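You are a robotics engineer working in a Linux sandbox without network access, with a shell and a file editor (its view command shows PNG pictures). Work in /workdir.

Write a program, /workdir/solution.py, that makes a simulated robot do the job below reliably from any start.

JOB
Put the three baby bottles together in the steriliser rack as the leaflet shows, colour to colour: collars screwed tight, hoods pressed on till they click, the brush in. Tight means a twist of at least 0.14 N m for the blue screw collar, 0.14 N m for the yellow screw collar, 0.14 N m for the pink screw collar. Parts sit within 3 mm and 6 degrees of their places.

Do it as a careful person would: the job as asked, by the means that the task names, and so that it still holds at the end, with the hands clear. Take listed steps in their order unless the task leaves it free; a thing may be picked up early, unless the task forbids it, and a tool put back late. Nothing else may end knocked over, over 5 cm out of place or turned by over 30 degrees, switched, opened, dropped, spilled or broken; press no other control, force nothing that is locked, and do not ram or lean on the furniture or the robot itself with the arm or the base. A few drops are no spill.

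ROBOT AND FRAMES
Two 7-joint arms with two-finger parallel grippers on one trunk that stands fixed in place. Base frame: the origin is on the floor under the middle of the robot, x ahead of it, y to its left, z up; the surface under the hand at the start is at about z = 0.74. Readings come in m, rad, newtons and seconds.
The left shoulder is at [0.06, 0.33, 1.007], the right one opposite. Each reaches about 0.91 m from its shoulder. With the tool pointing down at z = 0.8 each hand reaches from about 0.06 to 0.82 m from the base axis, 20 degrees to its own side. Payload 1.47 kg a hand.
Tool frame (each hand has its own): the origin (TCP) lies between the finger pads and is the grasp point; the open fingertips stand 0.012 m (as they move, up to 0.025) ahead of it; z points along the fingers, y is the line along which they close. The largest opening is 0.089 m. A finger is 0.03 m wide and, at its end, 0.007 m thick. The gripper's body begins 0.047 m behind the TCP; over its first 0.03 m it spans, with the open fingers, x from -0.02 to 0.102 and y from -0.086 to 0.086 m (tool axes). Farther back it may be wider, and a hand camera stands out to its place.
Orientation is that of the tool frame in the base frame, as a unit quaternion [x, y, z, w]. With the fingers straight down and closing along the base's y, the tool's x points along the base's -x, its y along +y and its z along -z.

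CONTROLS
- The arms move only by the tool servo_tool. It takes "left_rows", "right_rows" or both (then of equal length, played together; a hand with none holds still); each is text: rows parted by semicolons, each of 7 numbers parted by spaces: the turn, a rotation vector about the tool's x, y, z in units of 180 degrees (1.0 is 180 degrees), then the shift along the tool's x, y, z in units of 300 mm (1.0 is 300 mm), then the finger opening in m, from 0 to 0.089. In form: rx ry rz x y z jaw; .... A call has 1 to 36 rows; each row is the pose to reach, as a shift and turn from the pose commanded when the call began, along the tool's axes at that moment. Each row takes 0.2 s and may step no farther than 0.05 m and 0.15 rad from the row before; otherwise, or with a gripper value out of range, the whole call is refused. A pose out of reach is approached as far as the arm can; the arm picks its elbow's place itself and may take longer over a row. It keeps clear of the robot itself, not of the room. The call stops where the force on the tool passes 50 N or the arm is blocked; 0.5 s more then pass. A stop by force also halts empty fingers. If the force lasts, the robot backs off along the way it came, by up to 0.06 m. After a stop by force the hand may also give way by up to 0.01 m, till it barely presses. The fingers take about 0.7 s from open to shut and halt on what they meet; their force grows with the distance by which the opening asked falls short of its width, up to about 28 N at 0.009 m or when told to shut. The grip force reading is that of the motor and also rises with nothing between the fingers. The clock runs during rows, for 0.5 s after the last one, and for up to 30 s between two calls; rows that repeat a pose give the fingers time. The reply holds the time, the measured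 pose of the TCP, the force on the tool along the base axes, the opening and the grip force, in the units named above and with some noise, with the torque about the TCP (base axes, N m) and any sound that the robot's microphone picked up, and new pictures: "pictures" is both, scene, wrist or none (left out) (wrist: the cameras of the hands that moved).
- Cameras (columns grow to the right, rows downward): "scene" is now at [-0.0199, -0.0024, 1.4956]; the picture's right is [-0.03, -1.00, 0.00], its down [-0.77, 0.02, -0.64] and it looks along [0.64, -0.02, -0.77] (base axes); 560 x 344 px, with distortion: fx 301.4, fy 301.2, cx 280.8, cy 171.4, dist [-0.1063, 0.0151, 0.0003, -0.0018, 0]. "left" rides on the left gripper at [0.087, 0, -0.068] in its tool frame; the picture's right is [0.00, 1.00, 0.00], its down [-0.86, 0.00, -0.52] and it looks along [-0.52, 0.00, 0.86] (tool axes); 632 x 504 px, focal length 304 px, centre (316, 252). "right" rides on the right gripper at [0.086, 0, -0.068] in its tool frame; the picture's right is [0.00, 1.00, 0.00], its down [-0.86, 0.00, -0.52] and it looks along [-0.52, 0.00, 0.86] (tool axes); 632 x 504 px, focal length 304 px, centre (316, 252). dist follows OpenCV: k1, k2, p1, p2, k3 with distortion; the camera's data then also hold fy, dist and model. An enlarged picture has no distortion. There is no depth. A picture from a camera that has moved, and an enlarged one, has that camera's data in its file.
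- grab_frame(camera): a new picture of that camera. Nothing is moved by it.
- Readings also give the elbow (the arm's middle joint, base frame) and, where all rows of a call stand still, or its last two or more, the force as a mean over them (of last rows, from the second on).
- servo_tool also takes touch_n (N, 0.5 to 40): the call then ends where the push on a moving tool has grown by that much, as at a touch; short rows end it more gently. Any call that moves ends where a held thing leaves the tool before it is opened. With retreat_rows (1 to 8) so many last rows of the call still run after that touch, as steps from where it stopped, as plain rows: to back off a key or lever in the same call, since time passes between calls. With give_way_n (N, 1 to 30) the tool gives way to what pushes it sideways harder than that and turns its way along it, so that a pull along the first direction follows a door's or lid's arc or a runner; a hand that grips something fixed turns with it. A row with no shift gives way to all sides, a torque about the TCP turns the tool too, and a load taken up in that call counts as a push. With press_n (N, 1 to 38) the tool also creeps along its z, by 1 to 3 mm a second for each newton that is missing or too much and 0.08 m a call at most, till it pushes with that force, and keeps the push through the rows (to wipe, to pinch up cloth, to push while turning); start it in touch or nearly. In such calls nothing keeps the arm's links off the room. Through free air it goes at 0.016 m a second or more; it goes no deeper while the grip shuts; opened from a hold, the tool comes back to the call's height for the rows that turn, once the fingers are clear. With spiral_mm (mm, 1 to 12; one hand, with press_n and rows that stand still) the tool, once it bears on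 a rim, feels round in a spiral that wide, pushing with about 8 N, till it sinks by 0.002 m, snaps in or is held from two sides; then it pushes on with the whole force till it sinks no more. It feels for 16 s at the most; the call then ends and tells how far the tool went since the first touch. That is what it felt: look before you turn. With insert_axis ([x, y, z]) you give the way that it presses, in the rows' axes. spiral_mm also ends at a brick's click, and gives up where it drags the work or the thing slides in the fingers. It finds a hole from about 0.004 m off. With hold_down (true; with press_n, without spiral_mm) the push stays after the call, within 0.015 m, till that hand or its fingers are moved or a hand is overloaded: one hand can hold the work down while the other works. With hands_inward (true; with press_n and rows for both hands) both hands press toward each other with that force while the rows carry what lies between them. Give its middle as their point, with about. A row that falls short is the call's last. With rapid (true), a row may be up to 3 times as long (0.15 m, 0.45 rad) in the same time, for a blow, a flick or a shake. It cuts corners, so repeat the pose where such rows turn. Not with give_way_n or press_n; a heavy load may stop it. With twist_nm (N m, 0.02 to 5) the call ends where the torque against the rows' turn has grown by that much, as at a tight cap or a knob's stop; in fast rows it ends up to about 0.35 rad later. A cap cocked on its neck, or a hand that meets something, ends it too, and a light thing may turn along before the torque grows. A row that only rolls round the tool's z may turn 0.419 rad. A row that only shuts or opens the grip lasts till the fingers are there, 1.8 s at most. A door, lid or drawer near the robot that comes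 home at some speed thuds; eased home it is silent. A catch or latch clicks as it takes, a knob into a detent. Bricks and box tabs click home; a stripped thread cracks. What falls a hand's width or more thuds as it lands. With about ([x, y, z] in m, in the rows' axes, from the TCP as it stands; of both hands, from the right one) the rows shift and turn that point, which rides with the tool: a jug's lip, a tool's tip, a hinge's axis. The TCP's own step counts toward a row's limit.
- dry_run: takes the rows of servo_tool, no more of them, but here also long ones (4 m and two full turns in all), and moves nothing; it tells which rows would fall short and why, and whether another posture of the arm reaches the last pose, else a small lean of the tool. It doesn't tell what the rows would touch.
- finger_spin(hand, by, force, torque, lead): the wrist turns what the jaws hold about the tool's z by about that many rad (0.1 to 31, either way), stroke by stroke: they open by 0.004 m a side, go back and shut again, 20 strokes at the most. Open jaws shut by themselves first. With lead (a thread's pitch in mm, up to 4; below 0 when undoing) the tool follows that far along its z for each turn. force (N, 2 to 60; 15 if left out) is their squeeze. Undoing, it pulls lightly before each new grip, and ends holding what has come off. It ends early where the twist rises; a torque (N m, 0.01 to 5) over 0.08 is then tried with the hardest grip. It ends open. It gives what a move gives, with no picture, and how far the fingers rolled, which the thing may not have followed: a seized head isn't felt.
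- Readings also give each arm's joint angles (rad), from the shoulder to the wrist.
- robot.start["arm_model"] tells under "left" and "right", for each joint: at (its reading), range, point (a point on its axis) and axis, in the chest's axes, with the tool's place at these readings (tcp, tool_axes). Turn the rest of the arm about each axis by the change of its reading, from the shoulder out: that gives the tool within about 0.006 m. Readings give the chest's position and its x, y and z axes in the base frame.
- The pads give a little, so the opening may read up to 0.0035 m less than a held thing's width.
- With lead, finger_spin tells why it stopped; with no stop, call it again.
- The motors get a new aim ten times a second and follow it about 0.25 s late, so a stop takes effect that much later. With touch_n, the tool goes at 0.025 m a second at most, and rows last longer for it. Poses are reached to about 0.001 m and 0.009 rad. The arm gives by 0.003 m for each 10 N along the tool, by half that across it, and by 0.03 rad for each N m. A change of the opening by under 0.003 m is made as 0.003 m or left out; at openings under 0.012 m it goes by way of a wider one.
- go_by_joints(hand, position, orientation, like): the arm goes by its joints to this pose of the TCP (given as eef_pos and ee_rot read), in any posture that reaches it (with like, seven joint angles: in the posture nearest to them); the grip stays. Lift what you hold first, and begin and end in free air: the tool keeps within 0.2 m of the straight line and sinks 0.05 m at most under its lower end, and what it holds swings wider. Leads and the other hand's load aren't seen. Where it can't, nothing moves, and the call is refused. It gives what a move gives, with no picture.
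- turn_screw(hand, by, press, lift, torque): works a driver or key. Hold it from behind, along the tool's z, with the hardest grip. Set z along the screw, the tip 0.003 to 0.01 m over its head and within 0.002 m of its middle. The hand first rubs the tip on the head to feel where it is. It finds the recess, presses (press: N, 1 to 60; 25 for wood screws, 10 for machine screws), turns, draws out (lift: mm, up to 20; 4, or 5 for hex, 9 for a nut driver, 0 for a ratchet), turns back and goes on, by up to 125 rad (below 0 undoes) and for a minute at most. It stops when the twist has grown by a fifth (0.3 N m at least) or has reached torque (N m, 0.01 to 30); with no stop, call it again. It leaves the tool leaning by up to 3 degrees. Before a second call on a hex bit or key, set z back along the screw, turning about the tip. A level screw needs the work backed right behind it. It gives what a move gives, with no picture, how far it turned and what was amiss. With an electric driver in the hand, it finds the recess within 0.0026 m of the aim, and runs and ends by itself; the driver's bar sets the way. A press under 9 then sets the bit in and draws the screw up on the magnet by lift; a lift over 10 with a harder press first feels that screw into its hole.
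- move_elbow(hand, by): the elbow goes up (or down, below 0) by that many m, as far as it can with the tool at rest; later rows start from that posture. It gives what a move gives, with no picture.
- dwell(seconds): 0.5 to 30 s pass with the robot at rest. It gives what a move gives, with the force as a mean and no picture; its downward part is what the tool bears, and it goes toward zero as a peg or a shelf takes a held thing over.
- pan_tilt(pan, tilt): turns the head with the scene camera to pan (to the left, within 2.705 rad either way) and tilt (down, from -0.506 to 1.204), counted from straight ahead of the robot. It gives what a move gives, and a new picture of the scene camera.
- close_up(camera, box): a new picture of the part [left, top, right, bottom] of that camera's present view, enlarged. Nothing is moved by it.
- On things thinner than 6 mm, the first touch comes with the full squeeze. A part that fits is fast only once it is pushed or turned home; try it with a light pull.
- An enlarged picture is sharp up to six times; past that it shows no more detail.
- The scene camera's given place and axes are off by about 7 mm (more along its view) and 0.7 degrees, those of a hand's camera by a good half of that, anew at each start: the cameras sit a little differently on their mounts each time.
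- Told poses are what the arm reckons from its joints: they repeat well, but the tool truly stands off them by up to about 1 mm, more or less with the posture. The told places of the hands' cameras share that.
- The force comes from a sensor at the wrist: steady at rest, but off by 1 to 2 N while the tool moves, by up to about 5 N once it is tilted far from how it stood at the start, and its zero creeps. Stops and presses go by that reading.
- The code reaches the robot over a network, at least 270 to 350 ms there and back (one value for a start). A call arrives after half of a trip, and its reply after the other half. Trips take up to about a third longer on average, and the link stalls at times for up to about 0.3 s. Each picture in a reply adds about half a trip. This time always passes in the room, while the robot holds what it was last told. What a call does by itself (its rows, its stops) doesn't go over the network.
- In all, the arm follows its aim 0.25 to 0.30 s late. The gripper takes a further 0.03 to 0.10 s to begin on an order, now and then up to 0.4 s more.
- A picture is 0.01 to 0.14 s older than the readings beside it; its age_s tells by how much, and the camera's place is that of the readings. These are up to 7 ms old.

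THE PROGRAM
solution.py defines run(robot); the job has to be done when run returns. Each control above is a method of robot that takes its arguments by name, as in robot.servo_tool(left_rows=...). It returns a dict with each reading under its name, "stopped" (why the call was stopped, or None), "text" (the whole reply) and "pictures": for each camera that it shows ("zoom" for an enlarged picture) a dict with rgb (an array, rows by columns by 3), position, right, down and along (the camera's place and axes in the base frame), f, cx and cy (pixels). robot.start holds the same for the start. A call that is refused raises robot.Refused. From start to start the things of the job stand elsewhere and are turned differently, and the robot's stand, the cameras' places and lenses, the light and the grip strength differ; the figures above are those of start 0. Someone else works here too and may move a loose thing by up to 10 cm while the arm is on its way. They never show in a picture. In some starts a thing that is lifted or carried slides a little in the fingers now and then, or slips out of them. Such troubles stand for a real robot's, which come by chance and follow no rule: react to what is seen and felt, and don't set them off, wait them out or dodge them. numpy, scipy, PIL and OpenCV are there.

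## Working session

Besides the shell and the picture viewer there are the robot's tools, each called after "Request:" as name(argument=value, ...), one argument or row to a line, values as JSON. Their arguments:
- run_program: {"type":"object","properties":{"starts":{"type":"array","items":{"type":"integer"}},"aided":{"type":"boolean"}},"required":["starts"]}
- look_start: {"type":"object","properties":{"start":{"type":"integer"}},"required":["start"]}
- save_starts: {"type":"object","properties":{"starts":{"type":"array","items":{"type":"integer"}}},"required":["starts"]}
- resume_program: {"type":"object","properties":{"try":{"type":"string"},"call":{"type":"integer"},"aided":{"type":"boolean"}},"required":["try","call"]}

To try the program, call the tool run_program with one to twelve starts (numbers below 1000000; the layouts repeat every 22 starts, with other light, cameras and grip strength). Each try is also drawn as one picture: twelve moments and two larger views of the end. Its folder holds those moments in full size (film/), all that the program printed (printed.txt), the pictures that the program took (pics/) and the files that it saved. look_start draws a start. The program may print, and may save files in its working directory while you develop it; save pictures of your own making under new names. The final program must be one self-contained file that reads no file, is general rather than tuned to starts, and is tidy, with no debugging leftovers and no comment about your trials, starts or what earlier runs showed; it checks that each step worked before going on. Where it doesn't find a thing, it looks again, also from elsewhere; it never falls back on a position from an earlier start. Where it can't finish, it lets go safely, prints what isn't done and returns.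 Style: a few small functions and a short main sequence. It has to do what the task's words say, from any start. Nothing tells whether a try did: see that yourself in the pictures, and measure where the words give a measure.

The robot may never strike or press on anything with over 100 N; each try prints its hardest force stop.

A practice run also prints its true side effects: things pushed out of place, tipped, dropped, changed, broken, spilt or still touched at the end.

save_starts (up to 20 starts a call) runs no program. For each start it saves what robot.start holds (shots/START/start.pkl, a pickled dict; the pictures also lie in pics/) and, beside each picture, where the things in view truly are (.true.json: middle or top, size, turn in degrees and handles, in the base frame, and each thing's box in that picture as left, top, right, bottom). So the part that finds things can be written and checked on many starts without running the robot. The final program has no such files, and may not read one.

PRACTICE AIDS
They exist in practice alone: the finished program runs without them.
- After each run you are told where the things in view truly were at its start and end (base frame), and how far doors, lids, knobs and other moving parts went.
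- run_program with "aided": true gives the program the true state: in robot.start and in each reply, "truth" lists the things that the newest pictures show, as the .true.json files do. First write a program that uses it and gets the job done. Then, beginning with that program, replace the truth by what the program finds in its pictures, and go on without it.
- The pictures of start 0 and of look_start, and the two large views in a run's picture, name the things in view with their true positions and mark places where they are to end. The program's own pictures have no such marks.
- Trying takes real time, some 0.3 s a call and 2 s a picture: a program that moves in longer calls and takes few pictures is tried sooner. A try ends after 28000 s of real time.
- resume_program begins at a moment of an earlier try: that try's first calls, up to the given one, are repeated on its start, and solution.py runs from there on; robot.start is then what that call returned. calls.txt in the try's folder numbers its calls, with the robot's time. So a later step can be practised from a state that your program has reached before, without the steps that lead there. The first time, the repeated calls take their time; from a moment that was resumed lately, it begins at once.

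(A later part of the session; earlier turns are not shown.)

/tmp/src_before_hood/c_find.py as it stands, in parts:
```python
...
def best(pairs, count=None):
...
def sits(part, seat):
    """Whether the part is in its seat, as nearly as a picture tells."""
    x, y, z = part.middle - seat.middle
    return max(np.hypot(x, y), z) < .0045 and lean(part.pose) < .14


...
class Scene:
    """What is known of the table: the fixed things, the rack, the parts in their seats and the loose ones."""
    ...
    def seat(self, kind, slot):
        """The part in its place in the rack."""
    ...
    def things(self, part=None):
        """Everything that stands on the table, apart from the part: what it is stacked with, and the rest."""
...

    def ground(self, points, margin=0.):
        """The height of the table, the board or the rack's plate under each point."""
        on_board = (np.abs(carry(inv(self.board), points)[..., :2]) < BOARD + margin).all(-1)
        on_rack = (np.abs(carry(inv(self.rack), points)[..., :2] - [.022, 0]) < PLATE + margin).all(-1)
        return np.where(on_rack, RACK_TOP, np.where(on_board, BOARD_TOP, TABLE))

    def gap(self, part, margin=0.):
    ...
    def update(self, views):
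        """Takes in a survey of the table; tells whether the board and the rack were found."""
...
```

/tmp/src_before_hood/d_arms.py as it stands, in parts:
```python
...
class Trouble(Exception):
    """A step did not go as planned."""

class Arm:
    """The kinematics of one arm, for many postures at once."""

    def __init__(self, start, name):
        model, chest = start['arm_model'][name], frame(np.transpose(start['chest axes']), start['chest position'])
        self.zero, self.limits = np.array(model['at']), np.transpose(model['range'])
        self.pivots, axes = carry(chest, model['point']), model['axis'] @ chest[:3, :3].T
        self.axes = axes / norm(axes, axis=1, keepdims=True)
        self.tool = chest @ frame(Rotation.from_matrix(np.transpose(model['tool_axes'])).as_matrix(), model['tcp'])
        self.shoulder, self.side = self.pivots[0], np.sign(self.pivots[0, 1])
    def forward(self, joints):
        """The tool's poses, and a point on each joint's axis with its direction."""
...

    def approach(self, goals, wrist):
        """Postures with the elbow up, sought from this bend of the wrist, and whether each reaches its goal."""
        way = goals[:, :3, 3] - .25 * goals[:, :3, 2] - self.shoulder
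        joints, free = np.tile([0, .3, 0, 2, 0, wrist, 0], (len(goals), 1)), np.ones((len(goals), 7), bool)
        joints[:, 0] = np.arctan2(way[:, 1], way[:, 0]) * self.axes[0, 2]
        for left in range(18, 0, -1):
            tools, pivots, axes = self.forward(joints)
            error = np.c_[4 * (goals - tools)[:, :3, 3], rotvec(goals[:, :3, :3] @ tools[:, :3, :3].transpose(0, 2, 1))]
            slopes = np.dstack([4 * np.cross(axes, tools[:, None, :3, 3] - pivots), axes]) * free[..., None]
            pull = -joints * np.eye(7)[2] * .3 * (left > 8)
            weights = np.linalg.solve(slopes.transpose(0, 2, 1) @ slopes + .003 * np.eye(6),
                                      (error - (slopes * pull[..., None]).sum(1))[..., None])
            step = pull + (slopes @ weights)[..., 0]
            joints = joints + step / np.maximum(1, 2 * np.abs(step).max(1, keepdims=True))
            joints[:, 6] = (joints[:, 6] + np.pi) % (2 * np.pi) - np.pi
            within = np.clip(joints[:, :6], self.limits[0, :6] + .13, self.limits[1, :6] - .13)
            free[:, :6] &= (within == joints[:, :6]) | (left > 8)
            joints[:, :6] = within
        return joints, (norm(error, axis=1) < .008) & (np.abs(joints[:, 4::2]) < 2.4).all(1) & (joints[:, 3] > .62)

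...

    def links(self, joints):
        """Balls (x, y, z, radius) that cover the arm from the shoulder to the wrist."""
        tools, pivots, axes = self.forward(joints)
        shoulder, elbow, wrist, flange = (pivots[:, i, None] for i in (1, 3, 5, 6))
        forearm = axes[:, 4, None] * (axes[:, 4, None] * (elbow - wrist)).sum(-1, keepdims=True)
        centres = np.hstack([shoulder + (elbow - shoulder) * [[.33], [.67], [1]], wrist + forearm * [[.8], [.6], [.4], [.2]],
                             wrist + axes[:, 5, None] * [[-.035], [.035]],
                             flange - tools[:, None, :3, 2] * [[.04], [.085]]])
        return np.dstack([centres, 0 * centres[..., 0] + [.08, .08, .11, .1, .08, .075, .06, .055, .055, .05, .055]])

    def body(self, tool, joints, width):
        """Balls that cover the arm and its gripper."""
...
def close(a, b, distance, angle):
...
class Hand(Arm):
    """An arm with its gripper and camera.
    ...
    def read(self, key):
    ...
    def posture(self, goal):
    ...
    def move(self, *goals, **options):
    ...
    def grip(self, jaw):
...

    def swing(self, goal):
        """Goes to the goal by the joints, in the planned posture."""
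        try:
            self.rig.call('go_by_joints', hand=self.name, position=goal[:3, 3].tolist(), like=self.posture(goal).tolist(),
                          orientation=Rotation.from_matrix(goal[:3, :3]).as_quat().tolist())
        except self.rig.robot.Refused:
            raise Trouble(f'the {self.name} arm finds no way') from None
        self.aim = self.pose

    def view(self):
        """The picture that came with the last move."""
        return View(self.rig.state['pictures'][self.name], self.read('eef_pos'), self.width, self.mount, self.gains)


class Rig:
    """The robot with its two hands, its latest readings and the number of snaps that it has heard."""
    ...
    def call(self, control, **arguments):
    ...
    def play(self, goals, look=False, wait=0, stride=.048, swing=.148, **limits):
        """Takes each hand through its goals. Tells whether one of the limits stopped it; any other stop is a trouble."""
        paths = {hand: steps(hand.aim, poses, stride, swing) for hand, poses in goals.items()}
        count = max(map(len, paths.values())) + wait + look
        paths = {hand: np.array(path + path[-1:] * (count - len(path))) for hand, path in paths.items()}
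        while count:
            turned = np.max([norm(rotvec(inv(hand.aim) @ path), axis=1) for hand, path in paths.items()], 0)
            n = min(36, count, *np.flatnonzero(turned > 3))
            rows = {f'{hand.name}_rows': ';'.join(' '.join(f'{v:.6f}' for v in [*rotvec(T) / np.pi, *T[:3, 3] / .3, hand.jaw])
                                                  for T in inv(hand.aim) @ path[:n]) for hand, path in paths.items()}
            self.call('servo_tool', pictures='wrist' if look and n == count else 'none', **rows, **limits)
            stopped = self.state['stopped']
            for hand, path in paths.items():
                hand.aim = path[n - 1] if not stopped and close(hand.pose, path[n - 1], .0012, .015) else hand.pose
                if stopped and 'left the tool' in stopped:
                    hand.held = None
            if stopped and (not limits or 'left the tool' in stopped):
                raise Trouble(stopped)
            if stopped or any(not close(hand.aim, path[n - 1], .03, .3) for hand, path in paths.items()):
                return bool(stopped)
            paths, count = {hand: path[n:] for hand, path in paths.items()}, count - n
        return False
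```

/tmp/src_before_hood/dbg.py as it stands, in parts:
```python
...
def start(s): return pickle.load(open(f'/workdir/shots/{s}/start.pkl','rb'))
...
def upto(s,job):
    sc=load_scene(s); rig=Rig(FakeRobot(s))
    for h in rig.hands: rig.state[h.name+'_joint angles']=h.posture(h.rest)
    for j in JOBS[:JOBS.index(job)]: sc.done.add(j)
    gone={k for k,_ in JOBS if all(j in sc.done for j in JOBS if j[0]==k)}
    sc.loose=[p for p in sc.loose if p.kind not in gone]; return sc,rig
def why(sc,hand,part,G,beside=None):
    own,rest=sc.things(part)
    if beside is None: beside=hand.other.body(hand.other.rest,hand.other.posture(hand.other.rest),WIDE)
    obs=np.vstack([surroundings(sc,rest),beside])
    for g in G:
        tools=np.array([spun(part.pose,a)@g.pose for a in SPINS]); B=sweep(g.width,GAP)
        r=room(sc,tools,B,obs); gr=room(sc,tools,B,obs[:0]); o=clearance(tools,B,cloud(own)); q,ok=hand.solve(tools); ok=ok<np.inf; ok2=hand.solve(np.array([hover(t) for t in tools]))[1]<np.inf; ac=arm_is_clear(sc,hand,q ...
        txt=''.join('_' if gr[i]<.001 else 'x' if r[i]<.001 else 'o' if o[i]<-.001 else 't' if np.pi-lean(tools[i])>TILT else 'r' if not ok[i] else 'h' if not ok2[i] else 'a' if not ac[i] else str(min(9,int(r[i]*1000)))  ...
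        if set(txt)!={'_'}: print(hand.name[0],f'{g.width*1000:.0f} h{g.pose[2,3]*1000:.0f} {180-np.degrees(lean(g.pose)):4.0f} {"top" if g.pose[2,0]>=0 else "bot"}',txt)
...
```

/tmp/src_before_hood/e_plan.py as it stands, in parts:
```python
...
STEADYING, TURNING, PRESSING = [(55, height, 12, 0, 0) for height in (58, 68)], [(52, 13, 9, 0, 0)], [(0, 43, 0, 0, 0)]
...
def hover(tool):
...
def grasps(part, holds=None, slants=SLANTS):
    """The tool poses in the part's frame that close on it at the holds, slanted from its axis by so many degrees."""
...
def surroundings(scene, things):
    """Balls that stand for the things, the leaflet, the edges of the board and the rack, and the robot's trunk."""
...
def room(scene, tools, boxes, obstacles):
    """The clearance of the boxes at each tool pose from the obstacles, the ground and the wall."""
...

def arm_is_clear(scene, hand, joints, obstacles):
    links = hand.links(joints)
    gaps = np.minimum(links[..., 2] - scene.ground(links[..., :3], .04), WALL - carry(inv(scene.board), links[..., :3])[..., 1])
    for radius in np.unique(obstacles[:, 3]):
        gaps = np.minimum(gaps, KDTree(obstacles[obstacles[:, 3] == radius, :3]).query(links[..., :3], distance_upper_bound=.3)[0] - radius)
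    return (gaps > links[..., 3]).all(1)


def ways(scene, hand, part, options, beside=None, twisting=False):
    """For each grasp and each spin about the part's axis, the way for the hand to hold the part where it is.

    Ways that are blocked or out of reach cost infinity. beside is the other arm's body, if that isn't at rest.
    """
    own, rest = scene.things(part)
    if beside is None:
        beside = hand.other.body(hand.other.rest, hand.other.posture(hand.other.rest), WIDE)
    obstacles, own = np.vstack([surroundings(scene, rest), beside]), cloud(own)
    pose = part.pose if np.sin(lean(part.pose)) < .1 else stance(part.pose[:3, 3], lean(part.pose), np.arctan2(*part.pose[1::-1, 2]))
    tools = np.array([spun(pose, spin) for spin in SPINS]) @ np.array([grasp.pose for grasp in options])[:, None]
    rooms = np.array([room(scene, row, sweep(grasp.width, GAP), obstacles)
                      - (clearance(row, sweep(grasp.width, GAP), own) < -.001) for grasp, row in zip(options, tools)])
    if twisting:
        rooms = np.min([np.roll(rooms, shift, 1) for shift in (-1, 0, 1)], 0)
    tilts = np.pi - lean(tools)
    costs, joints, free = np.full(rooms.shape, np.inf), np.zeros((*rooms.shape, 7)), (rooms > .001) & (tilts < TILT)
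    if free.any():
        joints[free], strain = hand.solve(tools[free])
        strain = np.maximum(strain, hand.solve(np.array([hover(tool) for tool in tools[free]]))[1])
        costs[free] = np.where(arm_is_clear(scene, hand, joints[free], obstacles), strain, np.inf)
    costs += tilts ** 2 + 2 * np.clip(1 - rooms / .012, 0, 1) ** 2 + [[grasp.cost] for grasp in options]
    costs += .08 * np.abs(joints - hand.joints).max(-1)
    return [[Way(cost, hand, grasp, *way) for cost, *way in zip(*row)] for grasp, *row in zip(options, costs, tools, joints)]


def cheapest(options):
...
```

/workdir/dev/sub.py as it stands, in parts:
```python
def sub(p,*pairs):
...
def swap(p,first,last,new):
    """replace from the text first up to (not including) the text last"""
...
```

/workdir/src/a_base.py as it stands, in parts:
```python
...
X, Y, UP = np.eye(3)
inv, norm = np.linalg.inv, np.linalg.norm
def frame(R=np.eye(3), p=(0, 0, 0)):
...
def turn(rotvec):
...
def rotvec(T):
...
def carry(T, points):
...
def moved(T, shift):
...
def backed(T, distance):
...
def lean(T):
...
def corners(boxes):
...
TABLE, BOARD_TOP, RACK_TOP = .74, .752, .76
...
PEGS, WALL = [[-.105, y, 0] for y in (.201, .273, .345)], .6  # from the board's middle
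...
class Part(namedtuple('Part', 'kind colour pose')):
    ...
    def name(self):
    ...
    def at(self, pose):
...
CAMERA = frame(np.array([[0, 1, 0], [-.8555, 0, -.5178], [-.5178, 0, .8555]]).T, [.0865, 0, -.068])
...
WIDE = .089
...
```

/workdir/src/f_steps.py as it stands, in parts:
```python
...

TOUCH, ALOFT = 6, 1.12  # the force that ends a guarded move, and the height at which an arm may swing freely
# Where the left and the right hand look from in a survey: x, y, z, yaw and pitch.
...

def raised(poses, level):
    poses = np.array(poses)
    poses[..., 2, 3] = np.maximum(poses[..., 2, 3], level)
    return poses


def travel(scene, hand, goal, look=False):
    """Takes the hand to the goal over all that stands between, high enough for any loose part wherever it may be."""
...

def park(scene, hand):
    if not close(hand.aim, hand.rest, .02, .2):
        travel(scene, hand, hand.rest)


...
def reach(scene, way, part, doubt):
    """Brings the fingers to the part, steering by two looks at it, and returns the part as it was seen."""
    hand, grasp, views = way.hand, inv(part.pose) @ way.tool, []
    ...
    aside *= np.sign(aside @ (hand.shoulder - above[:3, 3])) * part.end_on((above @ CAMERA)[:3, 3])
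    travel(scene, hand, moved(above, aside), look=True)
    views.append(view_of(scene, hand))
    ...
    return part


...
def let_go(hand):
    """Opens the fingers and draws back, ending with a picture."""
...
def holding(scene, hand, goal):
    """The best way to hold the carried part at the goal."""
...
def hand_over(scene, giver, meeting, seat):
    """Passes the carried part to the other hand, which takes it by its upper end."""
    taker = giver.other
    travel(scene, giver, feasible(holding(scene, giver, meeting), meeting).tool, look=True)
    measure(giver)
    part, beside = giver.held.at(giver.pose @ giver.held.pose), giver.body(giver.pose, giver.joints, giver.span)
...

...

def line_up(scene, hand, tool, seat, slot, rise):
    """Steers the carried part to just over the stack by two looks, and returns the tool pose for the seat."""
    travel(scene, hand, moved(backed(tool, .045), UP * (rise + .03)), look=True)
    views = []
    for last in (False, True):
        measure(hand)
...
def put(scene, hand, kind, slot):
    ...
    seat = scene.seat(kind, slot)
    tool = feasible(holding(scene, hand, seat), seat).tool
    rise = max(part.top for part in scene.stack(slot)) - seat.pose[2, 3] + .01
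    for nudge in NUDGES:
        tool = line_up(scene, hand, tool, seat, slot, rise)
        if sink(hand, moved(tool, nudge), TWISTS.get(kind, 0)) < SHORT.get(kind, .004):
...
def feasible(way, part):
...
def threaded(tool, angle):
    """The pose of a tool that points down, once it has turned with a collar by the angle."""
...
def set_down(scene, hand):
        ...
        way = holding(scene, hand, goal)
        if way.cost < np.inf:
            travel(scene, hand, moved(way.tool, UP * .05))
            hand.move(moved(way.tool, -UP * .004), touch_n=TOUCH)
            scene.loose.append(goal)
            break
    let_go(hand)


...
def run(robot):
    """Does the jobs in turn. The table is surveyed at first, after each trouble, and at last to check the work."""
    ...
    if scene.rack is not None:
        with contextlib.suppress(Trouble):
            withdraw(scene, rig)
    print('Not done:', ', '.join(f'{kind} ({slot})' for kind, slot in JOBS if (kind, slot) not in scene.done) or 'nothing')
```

View /workdir/v.png

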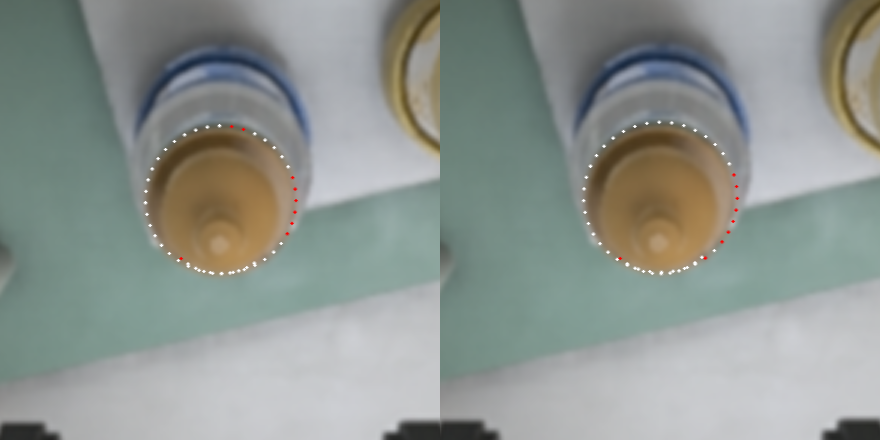

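```bash
cd /workdir; cp -r src /tmp/src_before_swing; cat dev/sub.py; python3 - <<'E'
exec(open('/workdir/dev/sub.py').read())
sub('c_find.py', "    return max(np.hypot(x, y), z) < .0045 and lean(part.pose) < .14", "    return np.hypot(x, y) < .0045 and z < .009 and lean(part.pose) < .14")
s=open('src/d_arms.py').read()
a=s.index("    def approach("); b=s.index("    def links(")
s=s[:a]+'''    def approach(self, goals, joints):
        """Postures with the elbow up, sought from the given ones, and whether each reaches its goal."""
        free = np.ones((len(goals), 7), bool)
        for left in range(18, 0, -1):
            tools, pivots, axes = self.forward(joints)
            error = np.c_[4 * (goals - tools)[:, :3, 3], rotvec(goals[:, :3, :3] @ tools[:, :3, :3].transpose(0, 2, 1))]
            slopes = np.dstack([4 * np.cross(axes, tools[:, None, :3, 3] - pivots), axes]) * free[..., None]
            pull = -joints * np.eye(7)[2] * .3 * (left > 8)
            weights = np.linalg.solve(slopes.transpose(0, 2, 1) @ slopes + .003 * np.eye(6),
                                      (error - (slopes * pull[..., None]).sum(1))[..., None])
            step = pull + (slopes @ weights)[..., 0]
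            joints = joints + step / np.maximum(1, 2 * np.abs(step).max(1, keepdims=True))
            joints[:, 6] = (joints[:, 6] + np.pi) % (2 * np.pi) - np.pi
            within = np.clip(joints[:, :6], self.limits[0, :6] + .13, self.limits[1, :6] - .13)
            free[:, :6] &= (within == joints[:, :6]) | (left > 8)
            joints[:, :6] = within
        return joints, norm(error, axis=1) < .008

    def solve(self, goals):
        """The easiest posture for each goal and its strain, which is infinite where the goal is out of reach."""
        way = goals[:, :3, 3] - WRIST * goals[:, :3, 2] - self.shoulder
        turned = np.outer(np.arctan2(way[:, 1], way[:, 0]) * self.axes[0, 2], np.eye(7)[0])
        joints, reached = zip(*(self.approach(goals, turned + [0, .3, 0, 2, 0, wrist, 0]) for wrist in (1.2, -1.2)))
        strains = np.where(reached, strain(np.array(joints)), np.inf)
        return np.array(joints)[strains.argmin(0), np.arange(len(goals))], strains.min(0)

'''+s[b:]
s=s.replace('''class Arm:
''','''WRIST = .25  # how far the wrist lies behind the TCP


def strain(joints):
    """How awkward postures are: twisted, stretched, folded, or with the wrist straight or bent backward."""
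    elbow, wrist = joints[..., 3], joints[..., 5]
    excess = 2 * np.maximum([1 - elbow, elbow - 2.5, .4 - np.abs(wrist)], 0).sum(0)
    possible = (np.abs(joints[..., 4::2]) < 2.4).all(-1) & (elbow > .62)
    return np.where(possible, joints ** 2 @ [0, 0, .3, 0, .08, 0, .08] + excess + .2 * (wrist < 0), np.inf)


class Arm:
''')
a=s.index("    def swing("); b=s.index("    def view(")
s=s[:a]+'''    def swing(self, goal, posture):
        """Goes by the joints to the goal in this posture; tells whether the arm found a way."""
        try:
            self.rig.call('go_by_joints', hand=self.name, position=goal[:3, 3].tolist(), like=posture.tolist(),
                          orientation=Rotation.from_matrix(goal[:3, :3]).as_quat().tolist())
        except self.rig.robot.Refused:
            return False
        if stopped := self.arrive(goal):
            raise Trouble(stopped)
        return True

    def arrive(self, goal):
        """Takes note of how a move to the goal has ended, and returns why it was stopped, if it was."""
        stopped = self.rig.state['stopped']
        self.aim = goal if not stopped and close(self.pose, goal, .0012, .015) else self.pose
        if stopped and 'left the tool' in stopped:
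            self.held = None
            raise Trouble(stopped)
        return stopped

'''+s[b:]
a=s.index("            stopped = self.state['stopped']\n            for hand"); b=s.index("            if stopped or any(")
s=s[:a]+'''            stopped = [hand.arrive(path[n - 1]) for hand, path in paths.items()][0]
            if stopped and not limits:
                raise Trouble(stopped)
'''+s[b:]
open('src/d_arms.py','w').write(s)

s=open('src/e_plan.py').read()
a=s.index("def arm_is_clear("); b=s.index("def ways(")
s=s[:a]+'''def elbow_room(scene, hand, joints, obstacles):
    """The clearance of the arm in each posture from the obstacles, the ground and the wall."""
    links = hand.links(joints)
    centres = links[..., :3]
    gaps = np.minimum(centres[..., 2] - scene.ground(centres, .04), WALL - carry(inv(scene.board), centres)[..., 1])
    for radius in np.unique(obstacles[:, 3]):
        tree = KDTree(obstacles[obstacles[:, 3] == radius, :3])
        gaps = np.minimum(gaps, tree.query(centres, distance_upper_bound=.3)[0] - radius)
    return (gaps - links[..., 3]).min(1)


def effort(scene, hand, tools, obstacles):
    """The postures for the tool poses and the strain of coming to them from above; infinite where the arm cannot."""
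    joints, strains = hand.solve(tools)
    above, reached = hand.approach(np.array([hover(tool) for tool in tools]), joints)
    clear = np.minimum(*(elbow_room(scene, hand, each, obstacles) for each in (joints, above))) > 0
    return joints, np.where(reached & clear & (np.abs(above - joints).max(1) < .8), np.maximum(strains, strain(above)), np.inf)


'''+s[b:]
s=s.replace('''        joints[free], strain = hand.solve(tools[free])
        strain = np.maximum(strain, hand.solve(np.array([hover(tool) for tool in tools[free]]))[1])
        costs[free] = np.where(arm_is_clear(scene, hand, joints[free], obstacles), strain, np.inf)
''','''        joints[free], costs[free] = effort(scene, hand, tools[free], obstacles)
''')
s=s.replace("beside = hand.other.body(hand.other.rest, hand.other.posture(hand.other.rest), WIDE)","beside = hand.other.body(hand.other.rest, hand.other.posture(hand.other.rest), WIDE) + [0, 0, 0, .04]")
s+='''

def lifted(hand, pose, level):
    """The pose raised to the level, and drawn toward the shoulder by as much as that would stretch the arm."""
    wrist, rise = backed(pose, WRIST)[:3, 3] - hand.shoulder, max(level - pose[2, 3], 0)
    radius = np.sqrt(max(norm(wrist), .64) ** 2 - (wrist[2] + rise) ** 2)
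    return moved(pose, [*wrist[:2] * min(radius / norm(wrist[:2]) - 1, 0), rise])


def swing_room(scene, hand, start, end, obstacles):
    """The room to spare in a swing of the joints, which must also pass over every loose part wherever it may be."""
    joints = np.linspace(start, end, 19)
    path, boxes = hand.forward(joints)[0], hand.boxes()
    points, chord = path[:, :3, 3], np.linspace(*path[[0, -1], :3, 3], 19)
    return min((path[:, 2, :3] @ corners(boxes).T + points[:, 2:]).min() - scene.canopy(),
               room(scene, path, boxes, obstacles).min(), elbow_room(scene, hand, joints, obstacles).min() + .01,
               points[:, 2].min() - chord[:, 2].min() + .06, .2 - norm(points - chord, axis=1).max())


def plan_swings(scene, hand, goal, posture, lowest):
    """Poses and postures from over the hand to over the goal: the fewest and lowest that leave room to spare."""
    other, plans = hand.other, []
    obstacles = np.vstack([surroundings(scene, scene.things()[1]), other.body(other.pose, other.joints, other.width)])
    lowest = max(lowest, min(hand.aim[2, 3], goal[2, 3]))
    for count, level in itertools.product((2, 3, 4), np.arange(lowest, max(lowest + .01, 1.15), .025)):
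        ends = np.array([lifted(hand, pose, level) for pose in (hand.aim, goal)])
        seeds = np.linspace(*hand.approach(ends, np.array([hand.joints, posture]))[0], count)
        poses = hand.forward(seeds)[0]
        poses[:, :3, 3], poses[[0, -1]] = np.linspace(*ends[:, :3, 3], count), ends
        postures, reached = hand.approach(poses, seeds)
        if reached.all():
            spare = min(swing_room(scene, hand, *leg, obstacles) for leg in zip(postures, postures[1:]))
            plans.append((spare, poses, postures))
            if spare > .02:
                break
    return best(plans)[0][1:] if plans else ([], [])
'''
open('src/e_plan.py','w').write(s)

sub('c_find.py','''    def ground(self, points''','''    def canopy(self):
        """The height of the tallest loose part."""
        return max([RACK_TOP] + [part.top for part in self.loose])

    def ground(self, points''')
s=open('src/f_steps.py').read()
a=s.index("def raised("); b=s.index("def park(")
s=s[:a]+'''def travel(scene, hand, goal, posture, look=False):
    """Takes the hand over all that stands between to the goal, in a posture like the given one."""
    for lowest in [] if close(hand.aim, goal, .08, .2) else [0, 1, 1.1, None]:
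        if lowest is None:
            raise Trouble(f'the {hand.name} arm finds no way')
        poses, postures = plan_swings(scene, hand, goal, posture, lowest)
        if len(poses) and not close(hand.aim, poses[0], .001, .01):
            hand.move(poses[0])
        if len(poses) and all(map(hand.swing, poses[1:], postures[1:])):
            break
    if look or not close(hand.aim, goal, .002, .02):
        hand.move(goal, look=look)
    if not close(hand.pose, goal, .01, .08):
        raise Trouble(f'the {hand.name} hand falls short')


'''+s[b:]
s=s.replace("TOUCH, ALOFT = 6, 1.12  # the force that ends a guarded move, and the height at which an arm may swing freely","TOUCH = 6  # the force that ends a guarded move")
s=s.replace("travel(scene, hand, hand.rest)","travel(scene, hand, hand.rest, hand.posture(hand.rest))")
s=s.replace("travel(scene, hand, moved(above, aside), look=True)","travel(scene, hand, moved(above, aside), way.joints, look=True)")
s=s.replace("""    taker = giver.other
    travel(scene, giver, feasible(holding(scene, giver, meeting), meeting).tool, look=True)
""","""    taker, way = giver.other, feasible(holding(scene, giver, meeting), meeting)
    travel(scene, giver, way.tool, way.joints, look=True)
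""")
s=s.replace('''def line_up(scene, hand, tool, seat, slot, rise):''','''def line_up(scene, way, seat, slot, rise):''')
s=s.replace('''    travel(scene, hand, moved(backed(tool, .045), UP * (rise + .03)), look=True)
    views = []
''','''    hand, tool, views = way.hand, way.tool, []
    travel(scene, hand, moved(backed(tool, .045), UP * (rise + .03)), way.joints, look=True)
''')
s=s.replace("""    tool = feasible(holding(scene, hand, seat), seat).tool
""","""    way = feasible(holding(scene, hand, seat), seat)
""")
s=s.replace("tool = line_up(scene, hand, tool, seat, slot, rise)","tool = line_up(scene, way, seat, slot, rise)")
s=s.replace('''        if way.cost < np.inf:
            travel(scene, hand, moved(way.tool, UP * .05))
            hand.move(moved(way.tool, -UP * .004), touch_n=TOUCH)
            scene.loose.append(goal)
            break
    let_go(hand)
''','''        with contextlib.suppress(Trouble):
            travel(scene, hand, moved(feasible(way, goal).tool, UP * .05), way.joints)
            break
    if hand.held:
        hand.move(moved(hand.aim, -UP * (scene.gap(hand.held.at(hand.aim @ hand.held.pose)) + .004)), touch_n=TOUCH)
        scene.loose.append(hand.held.at(hand.pose @ hand.held.pose))
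    let_go(hand)
''')
open('src/f_steps.py','w').write(s)
E
cat dev/mock.py | head -60
```

```text
def sub(p,*pairs):
    p='/workdir/src/'+p; s=open(p).read()
    for a,b in zip(pairs[::2],pairs[1::2]):
        assert s.count(a)==1,(p,a,s.count(a)); s=s.replace(a,b)
    open(p,'w').write(s)
def swap(p,first,last,new):
    """replace from the text first up to (not including) the text last"""
    p='/workdir/src/'+p; s=open(p).read(); assert s.count(first)==1,(first,s.count(first)); a=s.index(first); b=s.index(last,a+1) if last else len(s)
    open(p,'w').write(s[:a]+new+s[b:])
class Mock:
    Refused=KeyError
    def __init__(s,n):
        s.start=start(n); s.st=dict(s.start); s.rows=0; s.calls=0; s.turned=0
    def servo_tool(s,**k):
        s.calls+=1; s.st=dict(s.st); s.st['text']='heard: snap' if 'press_n' in k else ''; s.st['stopped']=None
        for h in RIG.hands:
            if h.name+'_rows' in k:
                R=np.array([r.split() for r in k[h.name+'_rows'].split(';')],float); s.rows+=len(R); assert len(R)<=36
                Ts=[np.eye(4)]+[frame(turn(r[:3]*np.pi),r[3:6]*.3) for r in R]
                for a,b in zip(Ts,Ts[1:]): assert close(a,b,.05,.15),'step'
                assert 0<=R[-1,6]<=.089
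                T=h.pose@Ts[-1]; s.set(h,T); s.st[h.name+'_grip_width']=R[-1,6] or h.span
                if 'twist_nm' in k: s.turned+=R[-1,2]*np.pi
                m=max(0,s.turned-12)*.5 if R[-1,6]==0 and 'twist_nm' in k else 0; s.st[h.name+'_moment']=[0,0,m]
                if m>.24: s.turned=0
        return s.st
    def set(s,h,T):
        s.st[h.name+'_eef_pos']=T[:3,3].tolist(); s.st[h.name+'_ee_rot']=Rotation.from_matrix(T[:3,:3]).as_quat().tolist(); s.st[h.name+'_joint angles']=h.posture(T).tolist()
_R=Rig.__init__
def _r(self,robot):
    global RIG; _R(self,robot); RIG=self
Rig.__init__=_r
class MV:
    def __init__(s,h): s.tool=h.pose; s.screens=[]
Hand.view=lambda h:MV(h)
def track(*a): return .9,np.eye(4)
def agreement(*a): return .9
def upd(self,views):
    if self.rack is None: self.__dict__.update(load_scene(S).__dict__)
    return True
Scene.update=upd
_f=feasible
def feasible(w,p):
    w=_f(w,p); OUT.append(f"{p.kind[:2]}{w.hand.name[0]}{w.grasp.width*1000:.0f}:{w.cost:.1f}/{180-np.degrees(lean(w.tool)):.0f}"); return w
for S in SS:
    OUT=[]; t0=time.time(); m=Mock(S); run(m); print(S,f'{time.time()-t0:.0f}s rows {m.rows} calls {m.calls}',' '.join(OUT),flush=True)
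```

```bash
cd /workdir; python3 - <<'E'
exec(open('/workdir/dev/sub.py').read())
swap('f_steps.py','def travel(','    if look or not close','''def swing_over(scene, hand, goal, posture, lowest):
    """Lifts the hand at least to this height and swings it to over the goal; tells whether the arm found a way."""
    poses, postures = plan_swings(scene, hand, goal, posture, lowest)
    if len(poses) and not close(hand.aim, poses[0], .001, .01):
        hand.move(poses[0])
    return len(poses) and all(map(hand.swing, poses[1:], postures[1:]))


def travel(scene, hand, goal, posture, look=False):
    """Takes the hand over all that stands between to the goal, in a posture like the given one."""
    if not (close(hand.aim, goal, .08, .2) or any(swing_over(scene, hand, goal, posture, z) for z in (0, 1, 1.1))):
        raise Trouble(f'the {hand.name} arm finds no way')
''')
E
cat > dev/mock.py <<'E'
class Mock:
    Refused=KeyError
    def __init__(s,n):
        s.start=start(n); s.st=dict(s.start); s.rows=0; s.calls=0; s.turned=0
    def go_by_joints(s,hand,position,orientation,like):
        s.calls+=1; s.st=dict(s.st); s.st['text']=''; s.st['stopped']=None
        s.st[hand+'_eef_pos']=position; s.st[hand+'_ee_rot']=orientation; s.st[hand+'_joint angles']=like; return s.st
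    def servo_tool(s,**k):
        s.calls+=1; s.st=dict(s.st); s.st['text']='heard: snap' if 'press_n' in k else ''; s.st['stopped']=None
        for h in RIG.hands:
            if h.name+'_rows' in k:
                R=np.array([r.split() for r in k[h.name+'_rows'].split(';')],float); s.rows+=len(R); assert len(R)<=36
                Ts=[np.eye(4)]+[frame(turn(r[:3]*np.pi),r[3:6]*.3) for r in R]
                for a,b in zip(Ts,Ts[1:]): assert close(a,b,.05,.15),'step'
                assert 0<=R[-1,6]<=.089
                T=h.pose@Ts[-1]; q,ok=h.approach(T[None],h.joints[None])
                if len(R)>12 and 'touch_n' not in k and 'press_n' not in k: q,ok=h.posture(T)[None],[True]
                if not ok[0]: OUT.append(f'!UNREACHED {T[:3,3]} {np.round(q[0],1)}')
                s.st[h.name+'_eef_pos']=T[:3,3].tolist(); s.st[h.name+'_ee_rot']=Rotation.from_matrix(T[:3,:3]).as_quat().tolist(); s.st[h.name+'_joint angles']=q[0].tolist()
                s.st[h.name+'_grip_width']=R[-1,6] or h.span
        return s.st
_R=Rig.__init__
def _r(self,robot):
    global RIG; _R(self,robot); RIG=self
Rig.__init__=_r
class MV:
    def __init__(s,h): s.tool=h.pose; s.screens=[]; s.things=[]; s.eye=(h.pose@CAMERA)[:3,3]
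    def among(s,*a): return s
Hand.view=lambda h:MV(h)
def track(*a): return .9,np.eye(4)
def agreement(*a): return .9
def inspect(*a): pass
def stroke(hand,angle):
    hand.grip(0); hand.move(threaded(hand.aim,angle)); return True
def upd(self,views):
    if self.rack is None: self.__dict__.update(MAKE(S).__dict__)
    return True
Scene.update=upd
MAKE=globals().get('MAKE',load_scene)
_f=feasible
def feasible(w,p):
    w=_f(w,p)
    if VERBOSE: OUT.append(f"{p.kind[:2]}{w.hand.name[0]}{w.grasp.width*1000:.0f}:{w.cost:.1f}/{180-np.degrees(lean(w.tool)):.0f}")
    elif w.cost>3.5: OUT.append(f"{p.kind[:2]}:{w.cost:.1f}")
    return w
_ps=plan_swings
def plan_swings(scene,hand,goal,posture,lowest):
    t=time.time(); poses,post=_ps(scene,hand,goal,posture,lowest); o=hand.other
    if not len(poses): OUT.append('!NOSWING'); return poses,post
    obs=np.vstack([surroundings(scene,scene.things()[1]),o.body(o.pose,o.joints,o.width)])
    spare=min(swing_room(scene,hand,*leg,obs) for leg in zip(post,post[1:])); SW.append((len(poses)-1,spare,time.time()-t,poses[0][2,3]-hand.aim[2,3],poses[-1][2,3]-goal[2,3]))
    if spare<.02: OUT.append(f'[spare {spare*1000:.0f} legs {len(poses)-1} z {poses[0][2,3]:.2f} {hand.name[0]} {hand.held.kind if hand.held else ""}]')
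    return poses,post
VERBOSE=globals().get('VERBOSE')
for S in SS:
    OUT=[]; SW=[]; t0=time.time(); m=Mock(S); run(m); SW=np.array(SW)
    print(S,f'{time.time()-t0:.0f}s rows {m.rows} calls {m.calls} swings {len(SW)} legs {np.bincount(SW[:,0].astype(int))[1:]} t {SW[:,2].sum():.0f} lift {SW[:,3].max():.2f} {SW[:,4].max():.2f}',' '.join(OUT),flush=True)
E
((echo "SS=[0,1,2,3,5,10]"; cat dev/mock.py) | src/py > /tmp/a.txt 2>&1 & (echo "SS=[12,13,15,18,19,21]"; cat dev/mock.py) | src/py > /tmp/b.txt 2>&1; wait); cat /tmp/a.txt /tmp/b.txt
```

```text
Not done: nothing
0 82s rows 1062 calls 322 swings 57 legs [52  5] t 7 lift 0.20 0.11 
Not done: nothing
1 73s rows 1061 calls 318 swings 57 legs [57] t 4 lift 0.13 0.11 
Not done: nothing
2 79s rows 1062 calls 321 swings 59 legs [57  2] t 5 lift 0.13 0.10 
('screwing', 'yellow'): the right arm finds no way
('screwing', 'pink'): the right arm finds no way
('screwing', 'blue'): the right arm finds no way
('screwing', 'yellow'): the right arm finds no way
('screwing', 'pink'): the right arm finds no way
('screwing', 'blue'): the right arm finds no way
('screwing', 'yellow'): the right arm finds no way
('screwing', 'pink'): the right arm finds no way
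('screwing', 'blue'): the right arm finds no way
('screwing', 'yellow'): the right arm finds no way
('screwing', 'pink'): the right arm finds no way
('screwing', 'blue'): the right arm finds no way
('screwing', 'yellow'): the right arm finds no way
('screwing', 'pink'): the right arm finds no way
('screwing', 'blue'): the right arm finds no way
Not done: screwing (yellow), screwing (pink), screwing (blue), hood (yellow), hood (pink), hood (blue), pressing (yellow), pressing (pink), pressing (blue)
3 67s rows 625 calls 196 swings 31 legs [29  2] t 4 lift 0.18 0.06 !UNREACHED [0.5091 0.1831 1.0019] [ 1.1  1.2 -0.2  0.2 -0.4  1.8 -1.5] !NOSWING !NOSWING !NOSWING !NOSWING !NOSWING !NOSWING !NOSWING !NOSWING !NOSWING !NOSWING !NOSWING !NOSWING !NOSWING !NOSWING !NOSWING !NOSWING !NOSWING !NOSWING !NOSWING !NOSWING !NOSWING !NOSWING !NOSWING !NOSWING !NOSWING !NOSWING !NOSWING !NOSWING !NOSWING !NOSWING !NOSWING !NOSWING !NOSWING !NOSWING !NOSWING !NOSWING !NOSWING !NOSWING !NOSWING !NOSWING !NOSWING !NOSWING !NOSWING !NOSWING !NOSWING !NOSWING !NOSWING !NOSWING
Not done: nothing
5 76s rows 1065 calls 321 swings 58 legs [57  1] t 4 lift 0.13 0.15 
Not done: nothing
10 95s rows 1078 calls 334 swings 63 legs [59  4] t 6 lift 0.15 0.06 
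Not done: nothing
12 90s rows 1058 calls 320 swings 56 legs [54  2] t 5 lift 0.13 0.13 
('screwing', 'yellow'): there is no way to handle the yellow collar
('screwing', 'yellow'): there is no way to handle the yellow collar
('screwing', 'yellow'): there is no way to handle the yellow collar
('screwing', 'yellow'): there is no way to handle the yellow collar
('screwing', 'yellow'): there is no way to handle the yellow collar
Not done: screwing (yellow), hood (yellow), hood (pink), hood (blue), pressing (yellow), pressing (pink), pressing (blue)
13 83s rows 1134 calls 275 swings 52 legs [48  4] t 6 lift 0.15 0.15 [spare 16 legs 2 z 0.94 l ] [spare 16 legs 1 z 1.12 r ]
('screwing', 'yellow'): there is no way to handle the yellow collar
('screwing', 'yellow'): there is no way to handle the yellow collar
('screwing', 'yellow'): there is no way to handle the yellow collar
('screwing', 'yellow'): there is no way to handle the yellow collar
('screwing', 'yellow'): there is no way to handle the yellow collar
Not done: screwing (yellow), hood (yellow), hood (pink), hood (blue), pressing (yellow), pressing (pink), pressing (blue)
15 79s rows 1104 calls 258 swings 47 legs [47] t 4 lift 0.18 0.09 [spare -3 legs 1 z 1.15 r ]
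Not done: nothing
18 72s rows 1074 calls 315 swings 53 legs [53] t 4 lift 0.20 0.20 
Not done: nothing
19 89s rows 1091 calls 333 swings 59 legs [56  3] t 6 lift 0.25 0.13 [spare 14 legs 1 z 1.03 l ]
Not done: nothing
21 77s rows 1057 calls 321 swings 58 legs [57  1] t 4 lift 0.13 0.09 
```

```bash
cd /workdir; python3 - <<'E'
exec(open('/workdir/dev/sub.py').read())
sub('e_plan.py',"radius = np.sqrt(max(norm(wrist), .64) ** 2","radius = np.sqrt(max(norm(wrist) - rise / 4, .64) ** 2","        if reached.all():","        if reached[1:].all():")
s=open('src/dbg.py').read()
s=s.replace("q,ok=hand.solve(tools); ok=ok<np.inf; ok2=hand.solve(np.array([hover(t) for t in tools]))[1]<np.inf; ac=arm_is_clear(sc,hand,q,obs)","q,ok=hand.solve(tools); ok=ok<np.inf; q2,ok2=hand.approach(np.array([hover(t) for t in tools]),q); ok2&=strain(q2)<np.inf; jump=np.abs(q2-q).max(1)>.8; ac=elbow_room(sc,hand,q,obs)>0; ac2=elbow_room(sc,hand,q2,obs)>0")
s=s.replace("'a' if not ac[i] else","'j' if jump[i] else 'a' if not ac[i] else 'A' if not ac2[i] else").replace("hand.other.posture(hand.other.rest),WIDE)\n","hand.other.posture(hand.other.rest),WIDE)+[0,0,0,.04]\n")
s=s.replace("    for h in rig.hands: rig.state","    for h in rig.hands: h.rest[1,3]=np.clip(sc.board[1,3]+.41*h.side,-.52,.52)\n    for h in rig.hands: rig.state")
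open('src/dbg.py','w').write(s)
E
src/py <<'E'
for s in (13,15,7 if 0 else 2):
    sc,rig=upto(s,('screwing','yellow')); print(s,sc.rack[:3,3])
    b=sc.seat('bottle','yellow')
    for h in rig.hands: why(sc,h,b,grasps(b,STEADYING,(56,64,72,80)))
E
```

```text
13 [0.5437 0.0035 0.76  ]
l 55 h62   64 top 8xxxxxxxxxxxxxxxxxxxxxxx
l 55 h62   64 bot xxx___________________xx
l 55 h61   72 top 2xxxxxxxxxxxxxxxxxxxxxxx
l 55 h60   80 top xxxxxxxxxxxxxxxxxxxxxxxx
l 55 h73   56 top 9xxxxxxxxxxxxxxxxxxxxxxx
l 55 h73   56 bot xxxxxxxxxxxxxxxxxxxxxxxx
l 55 h72   64 top 9xxxxxxxxxxxxxxxxxxxxxxx
l 55 h72   64 bot xxxxxxxxxxxxxxxxxxxxxxxx
l 55 h71   72 top 9xxxxxxxxxxxxxxxxxxxxxxx
l 55 h71   72 bot xx_____________________x
l 55 h70   80 top xxxxxxxxxxxxxxxxxxxxxxxx
r 55 h62   64 top 8xxxxxxxxxxxxxxxxxxxxxxx
r 55 h62   64 bot xxx___________________xx
r 55 h61   72 top 2xxxxxxxxxxxxxxxxxxxxxxx
r 55 h60   80 top xxxxxxxxxxxxxxxxxxxxxxxx
r 55 h73   56 top 9xxxxxxxxxxxxxxxxxxxxxxx
r 55 h73   56 bot xxxxxxxxxxxxxxxxxxxxxxxx
r 55 h72   64 top 9xxxxxxxxxxxxxxxxxxxxxxx
r 55 h72   64 bot xxxxxxxxxxxxxxxxxxxxxxxx
r 55 h71   72 top 9xxxxxxxxxxxxxxxxxxxxxxx
r 55 h71   72 bot xx_____________________x
r 55 h70   80 top xxxxxxxxxxxxxxxxxxxxxxxx
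15 [0.5427 0.1527 0.76  ]
l 55 h62   64 top 8xxxxxxxxxxxxxxxxxxxxxxx
l 55 h62   64 bot xxx___________________xx
l 55 h61   72 top 1xxxxxxxxxxxxxxxxxxxxxxx
l 55 h60   80 top xxxxxxxxxxxxxxxxxxxxxxxx
l 55 h73   56 top 9xxxxxxxxxxxxxxxxxxxxxxx
l 55 h73   56 bot 1xxxxxxxxxxxxxxxxxxxxxxx
l 55 h72   64 top 9xxxxxxxxxxxxxxxxxxxxxxx
l 55 h72   64 bot xxxxxxxxxxxxxxxxxxxxxxxx
l 55 h71   72 top 9xxxxxxxxxxxxxxxxxxxxxxx
l 55 h71   72 bot xx_____________________x
l 55 h70   80 top xxxxxxxxxxxxxxxxxxxxxxxx
r 55 h62   64 top Axxxxxxxxxxxxxxxxxxxxxxx
r 55 h62   64 bot xxx___________________xx
r 55 h61   72 top Axxxxxxxxxxxxxxxxxxxxxxx
r 55 h60   80 top xxxxxxxxxxxxxxxxxxxxxxxx
r 55 h73   56 top 9xxxxxxxxxxxxxxxxxxxxxxx
r 55 h73   56 bot 1xxxxxxxxxxxxxxxxxxxxxxx
r 55 h72   64 top Axxxxxxxxxxxxxxxxxxxxxxx
r 55 h72   64 bot xxxxxxxxxxxxxxxxxxxxxxxx
r 55 h71   72 top Axxxxxxxxxxxxxxxxxxxxxxx
r 55 h71   72 bot xx_____________________x
r 55 h70   80 top xxxxxxxxxxxxxxxxxxxxxxxx
2 [0.5426 0.0036 0.76  ]
l 55 h62   64 top 8xxxxxxxxxxxxxxxxxxxxxxx
l 55 h62   64 bot 8xx___________________xx
l 55 h61   72 top 9xxxxxxxxxxxxxxxxxxxxxxx
l 55 h60   80 top axxxxxxxxxxxxxxxxxxxxxxx
l 55 h73   56 top 9xxxxxxxxxxxxxxxxxxxxxxx
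l 55 h73   56 bot 9xxxxxxxxxxxxxxxxxxxxxxx
l 55 h72   64 top 9xxxxxxxxxxxxxxxxxxxxxxx
l 55 h72   64 bot 9xxxxxxxxxxxxxxxxxxxxxxx
l 55 h71   72 top 9xxxxxxxxxxxxxxxxxxxxxxx
l 55 h71   72 bot 6x_____________________x
l 55 h70   80 top axxxxxxxxxxxxxxxxxxxxxxx
r 55 h62   64 top 8xxxxxxxxxxxxxxxxxxxxxxx
r 55 h62   64 bot 8xx___________________xx
r 55 h61   72 top 9xxxxxxxxxxxxxxxxxxxxxxx
r 55 h60   80 top axxxxxxxxxxxxxxxxxxxxxxx
r 55 h73   56 top 9xxxxxxxxxxxxxxxxxxxxxxx
r 55 h73   56 bot 9xxxxxxxxxxxxxxxxxxxxxxx
r 55 h72   64 top 9xxxxxxxxxxxxxxxxxxxxxxx
r 55 h72   64 bot 9xxxxxxxxxxxxxxxxxxxxxxx
r 55 h71   72 top 9xxxxxxxxxxxxxxxxxxxxxxx
r 55 h71   72 bot 6x_____________________x
r 55 h70   80 top axxxxxxxxxxxxxxxxxxxxxxx
```

```bash
cd /workdir; src/py <<'E'
for s in (13,15):
    sc,rig=upto(s,('screwing','yellow')); print(s,sc.rack[:3,3])
    b,c=sc.seat('bottle','yellow'),sc.seat('collar','yellow')
    for h in rig.hands:
        for row in ways(sc,h,b,grasps(b,STEADYING,(56,64,72,80))):
            w=cheapest(row)
            if w.cost<np.inf:
                print(h.name,f'{180-np.degrees(lean(w.grasp.pose)):.0f} h{w.grasp.pose[2,3]*1000:.0f} {w.cost:.1f}',np.round(w.joints,1),end=' ')
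                why(sc,h.other,c,grasps(c,TURNING,[0]),h.body(w.tool,w.joints,w.grasp.width))
E
```

```text
13 [0.5437 0.0035 0.76  ]
left 64 h62 2.4 [ 1.   0.8  0.   2.1  1.1 -1.  -0.3] r 52 h26    0 top xxxxxxxxxxxxxxxxxxxxxxxx
left 72 h61 3.8 [ 1.   0.9  0.   2.   1.1 -1.2 -0.2] r 52 h26    0 top 72xxxxxxxxxxxxxxxxxxxxx2
left 56 h73 2.1 [ 1.   0.7 -0.   2.1  1.3 -0.8 -0.5] r 52 h26    0 top xxxxxxxxxxxxxxxxxxxxxxxx
left 64 h72 2.3 [ 1.   0.8  0.   2.1  1.2 -1.  -0.3] r 52 h26    0 top xxxxxxxxxxxxxxxxxxxxxxxx
left 72 h71 2.5 [ 1.   0.9  0.   2.1  1.1 -1.2 -0.2] r 52 h26    0 top 72xxxxxxxxxxxxxxxxxxxxx2
right 64 h62 2.4 [ 1.   0.8  0.   2.1  1.2 -1.  -0.3] l 52 h26    0 top xxxxxxxxxxxxxxxxxxxxxxxx
right 72 h61 3.8 [ 1.   0.9  0.   2.   1.1 -1.2 -0.2] l 52 h26    0 top 72xxxxxxxxxxxxxxxxxxxxx2
right 56 h73 2.1 [ 1.   0.7 -0.   2.   1.3 -0.8 -0.5] l 52 h26    0 top xxxxxxxxxxxxxxxxxxxxxxxx
right 64 h72 2.3 [ 1.   0.8  0.   2.1  1.2 -1.  -0.3] l 52 h26    0 top xxxxxxxxxxxxxxxxxxxxxxxx
right 72 h71 2.5 [ 1.   0.9  0.   2.   1.1 -1.2 -0.2] l 52 h26    0 top 72xxxxxxxxxxxxxxxxxxxxx2
15 [0.5427 0.1527 0.76  ]
left 64 h62 2.9 [ 0.7  0.7  0.   2.5  0.7 -1.2  0. ] r 52 h26    0 top xxxxxxxxxxxxxxxxxxxxxxxx
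left 72 h61 4.4 [ 0.7  0.8  0.   2.5  0.6 -1.4  0.1] r 52 h26    0 top hhxxxxxxxxxxxxxxxxxxxxxh
left 56 h73 2.4 [ 0.7  0.5  0.   2.6  0.7 -0.9 -0.1] r 52 h26    0 top xxxxxxxxxxxxxxxxxxxxxxxx
left 56 h73 3.4 [ 0.5  0.2 -0.1  2.4 -2.4  0.5 -0.4] r 52 h26    0 top hhxxxxxxxxxhhrxxxxxxxxxh
left 64 h72 2.8 [ 0.7  0.6  0.   2.6  0.7 -1.1  0. ] r 52 h26    0 top xxxxxxxxxxxxxxxxxxxxxxxx
left 72 h71 3.1 [ 0.7  0.8  0.   2.5  0.7 -1.4  0.1] r 52 h26    0 top hhxxxxxxxxxxxxxxxxxxxxxh
right 56 h73 2.2 [ 1.2  0.7 -0.4  1.7 -1.3  0.6  2.1] l 52 h26    0 top xxxxxxxxxxxxxxxxxxxxxxxx
right 56 h73 2.9 [ 1.   0.7 -0.1  1.7 -1.5  0.7 -1. ] l 52 h26    0 top 83xxxxxxxxxrrrxxxxxxxxx3
```

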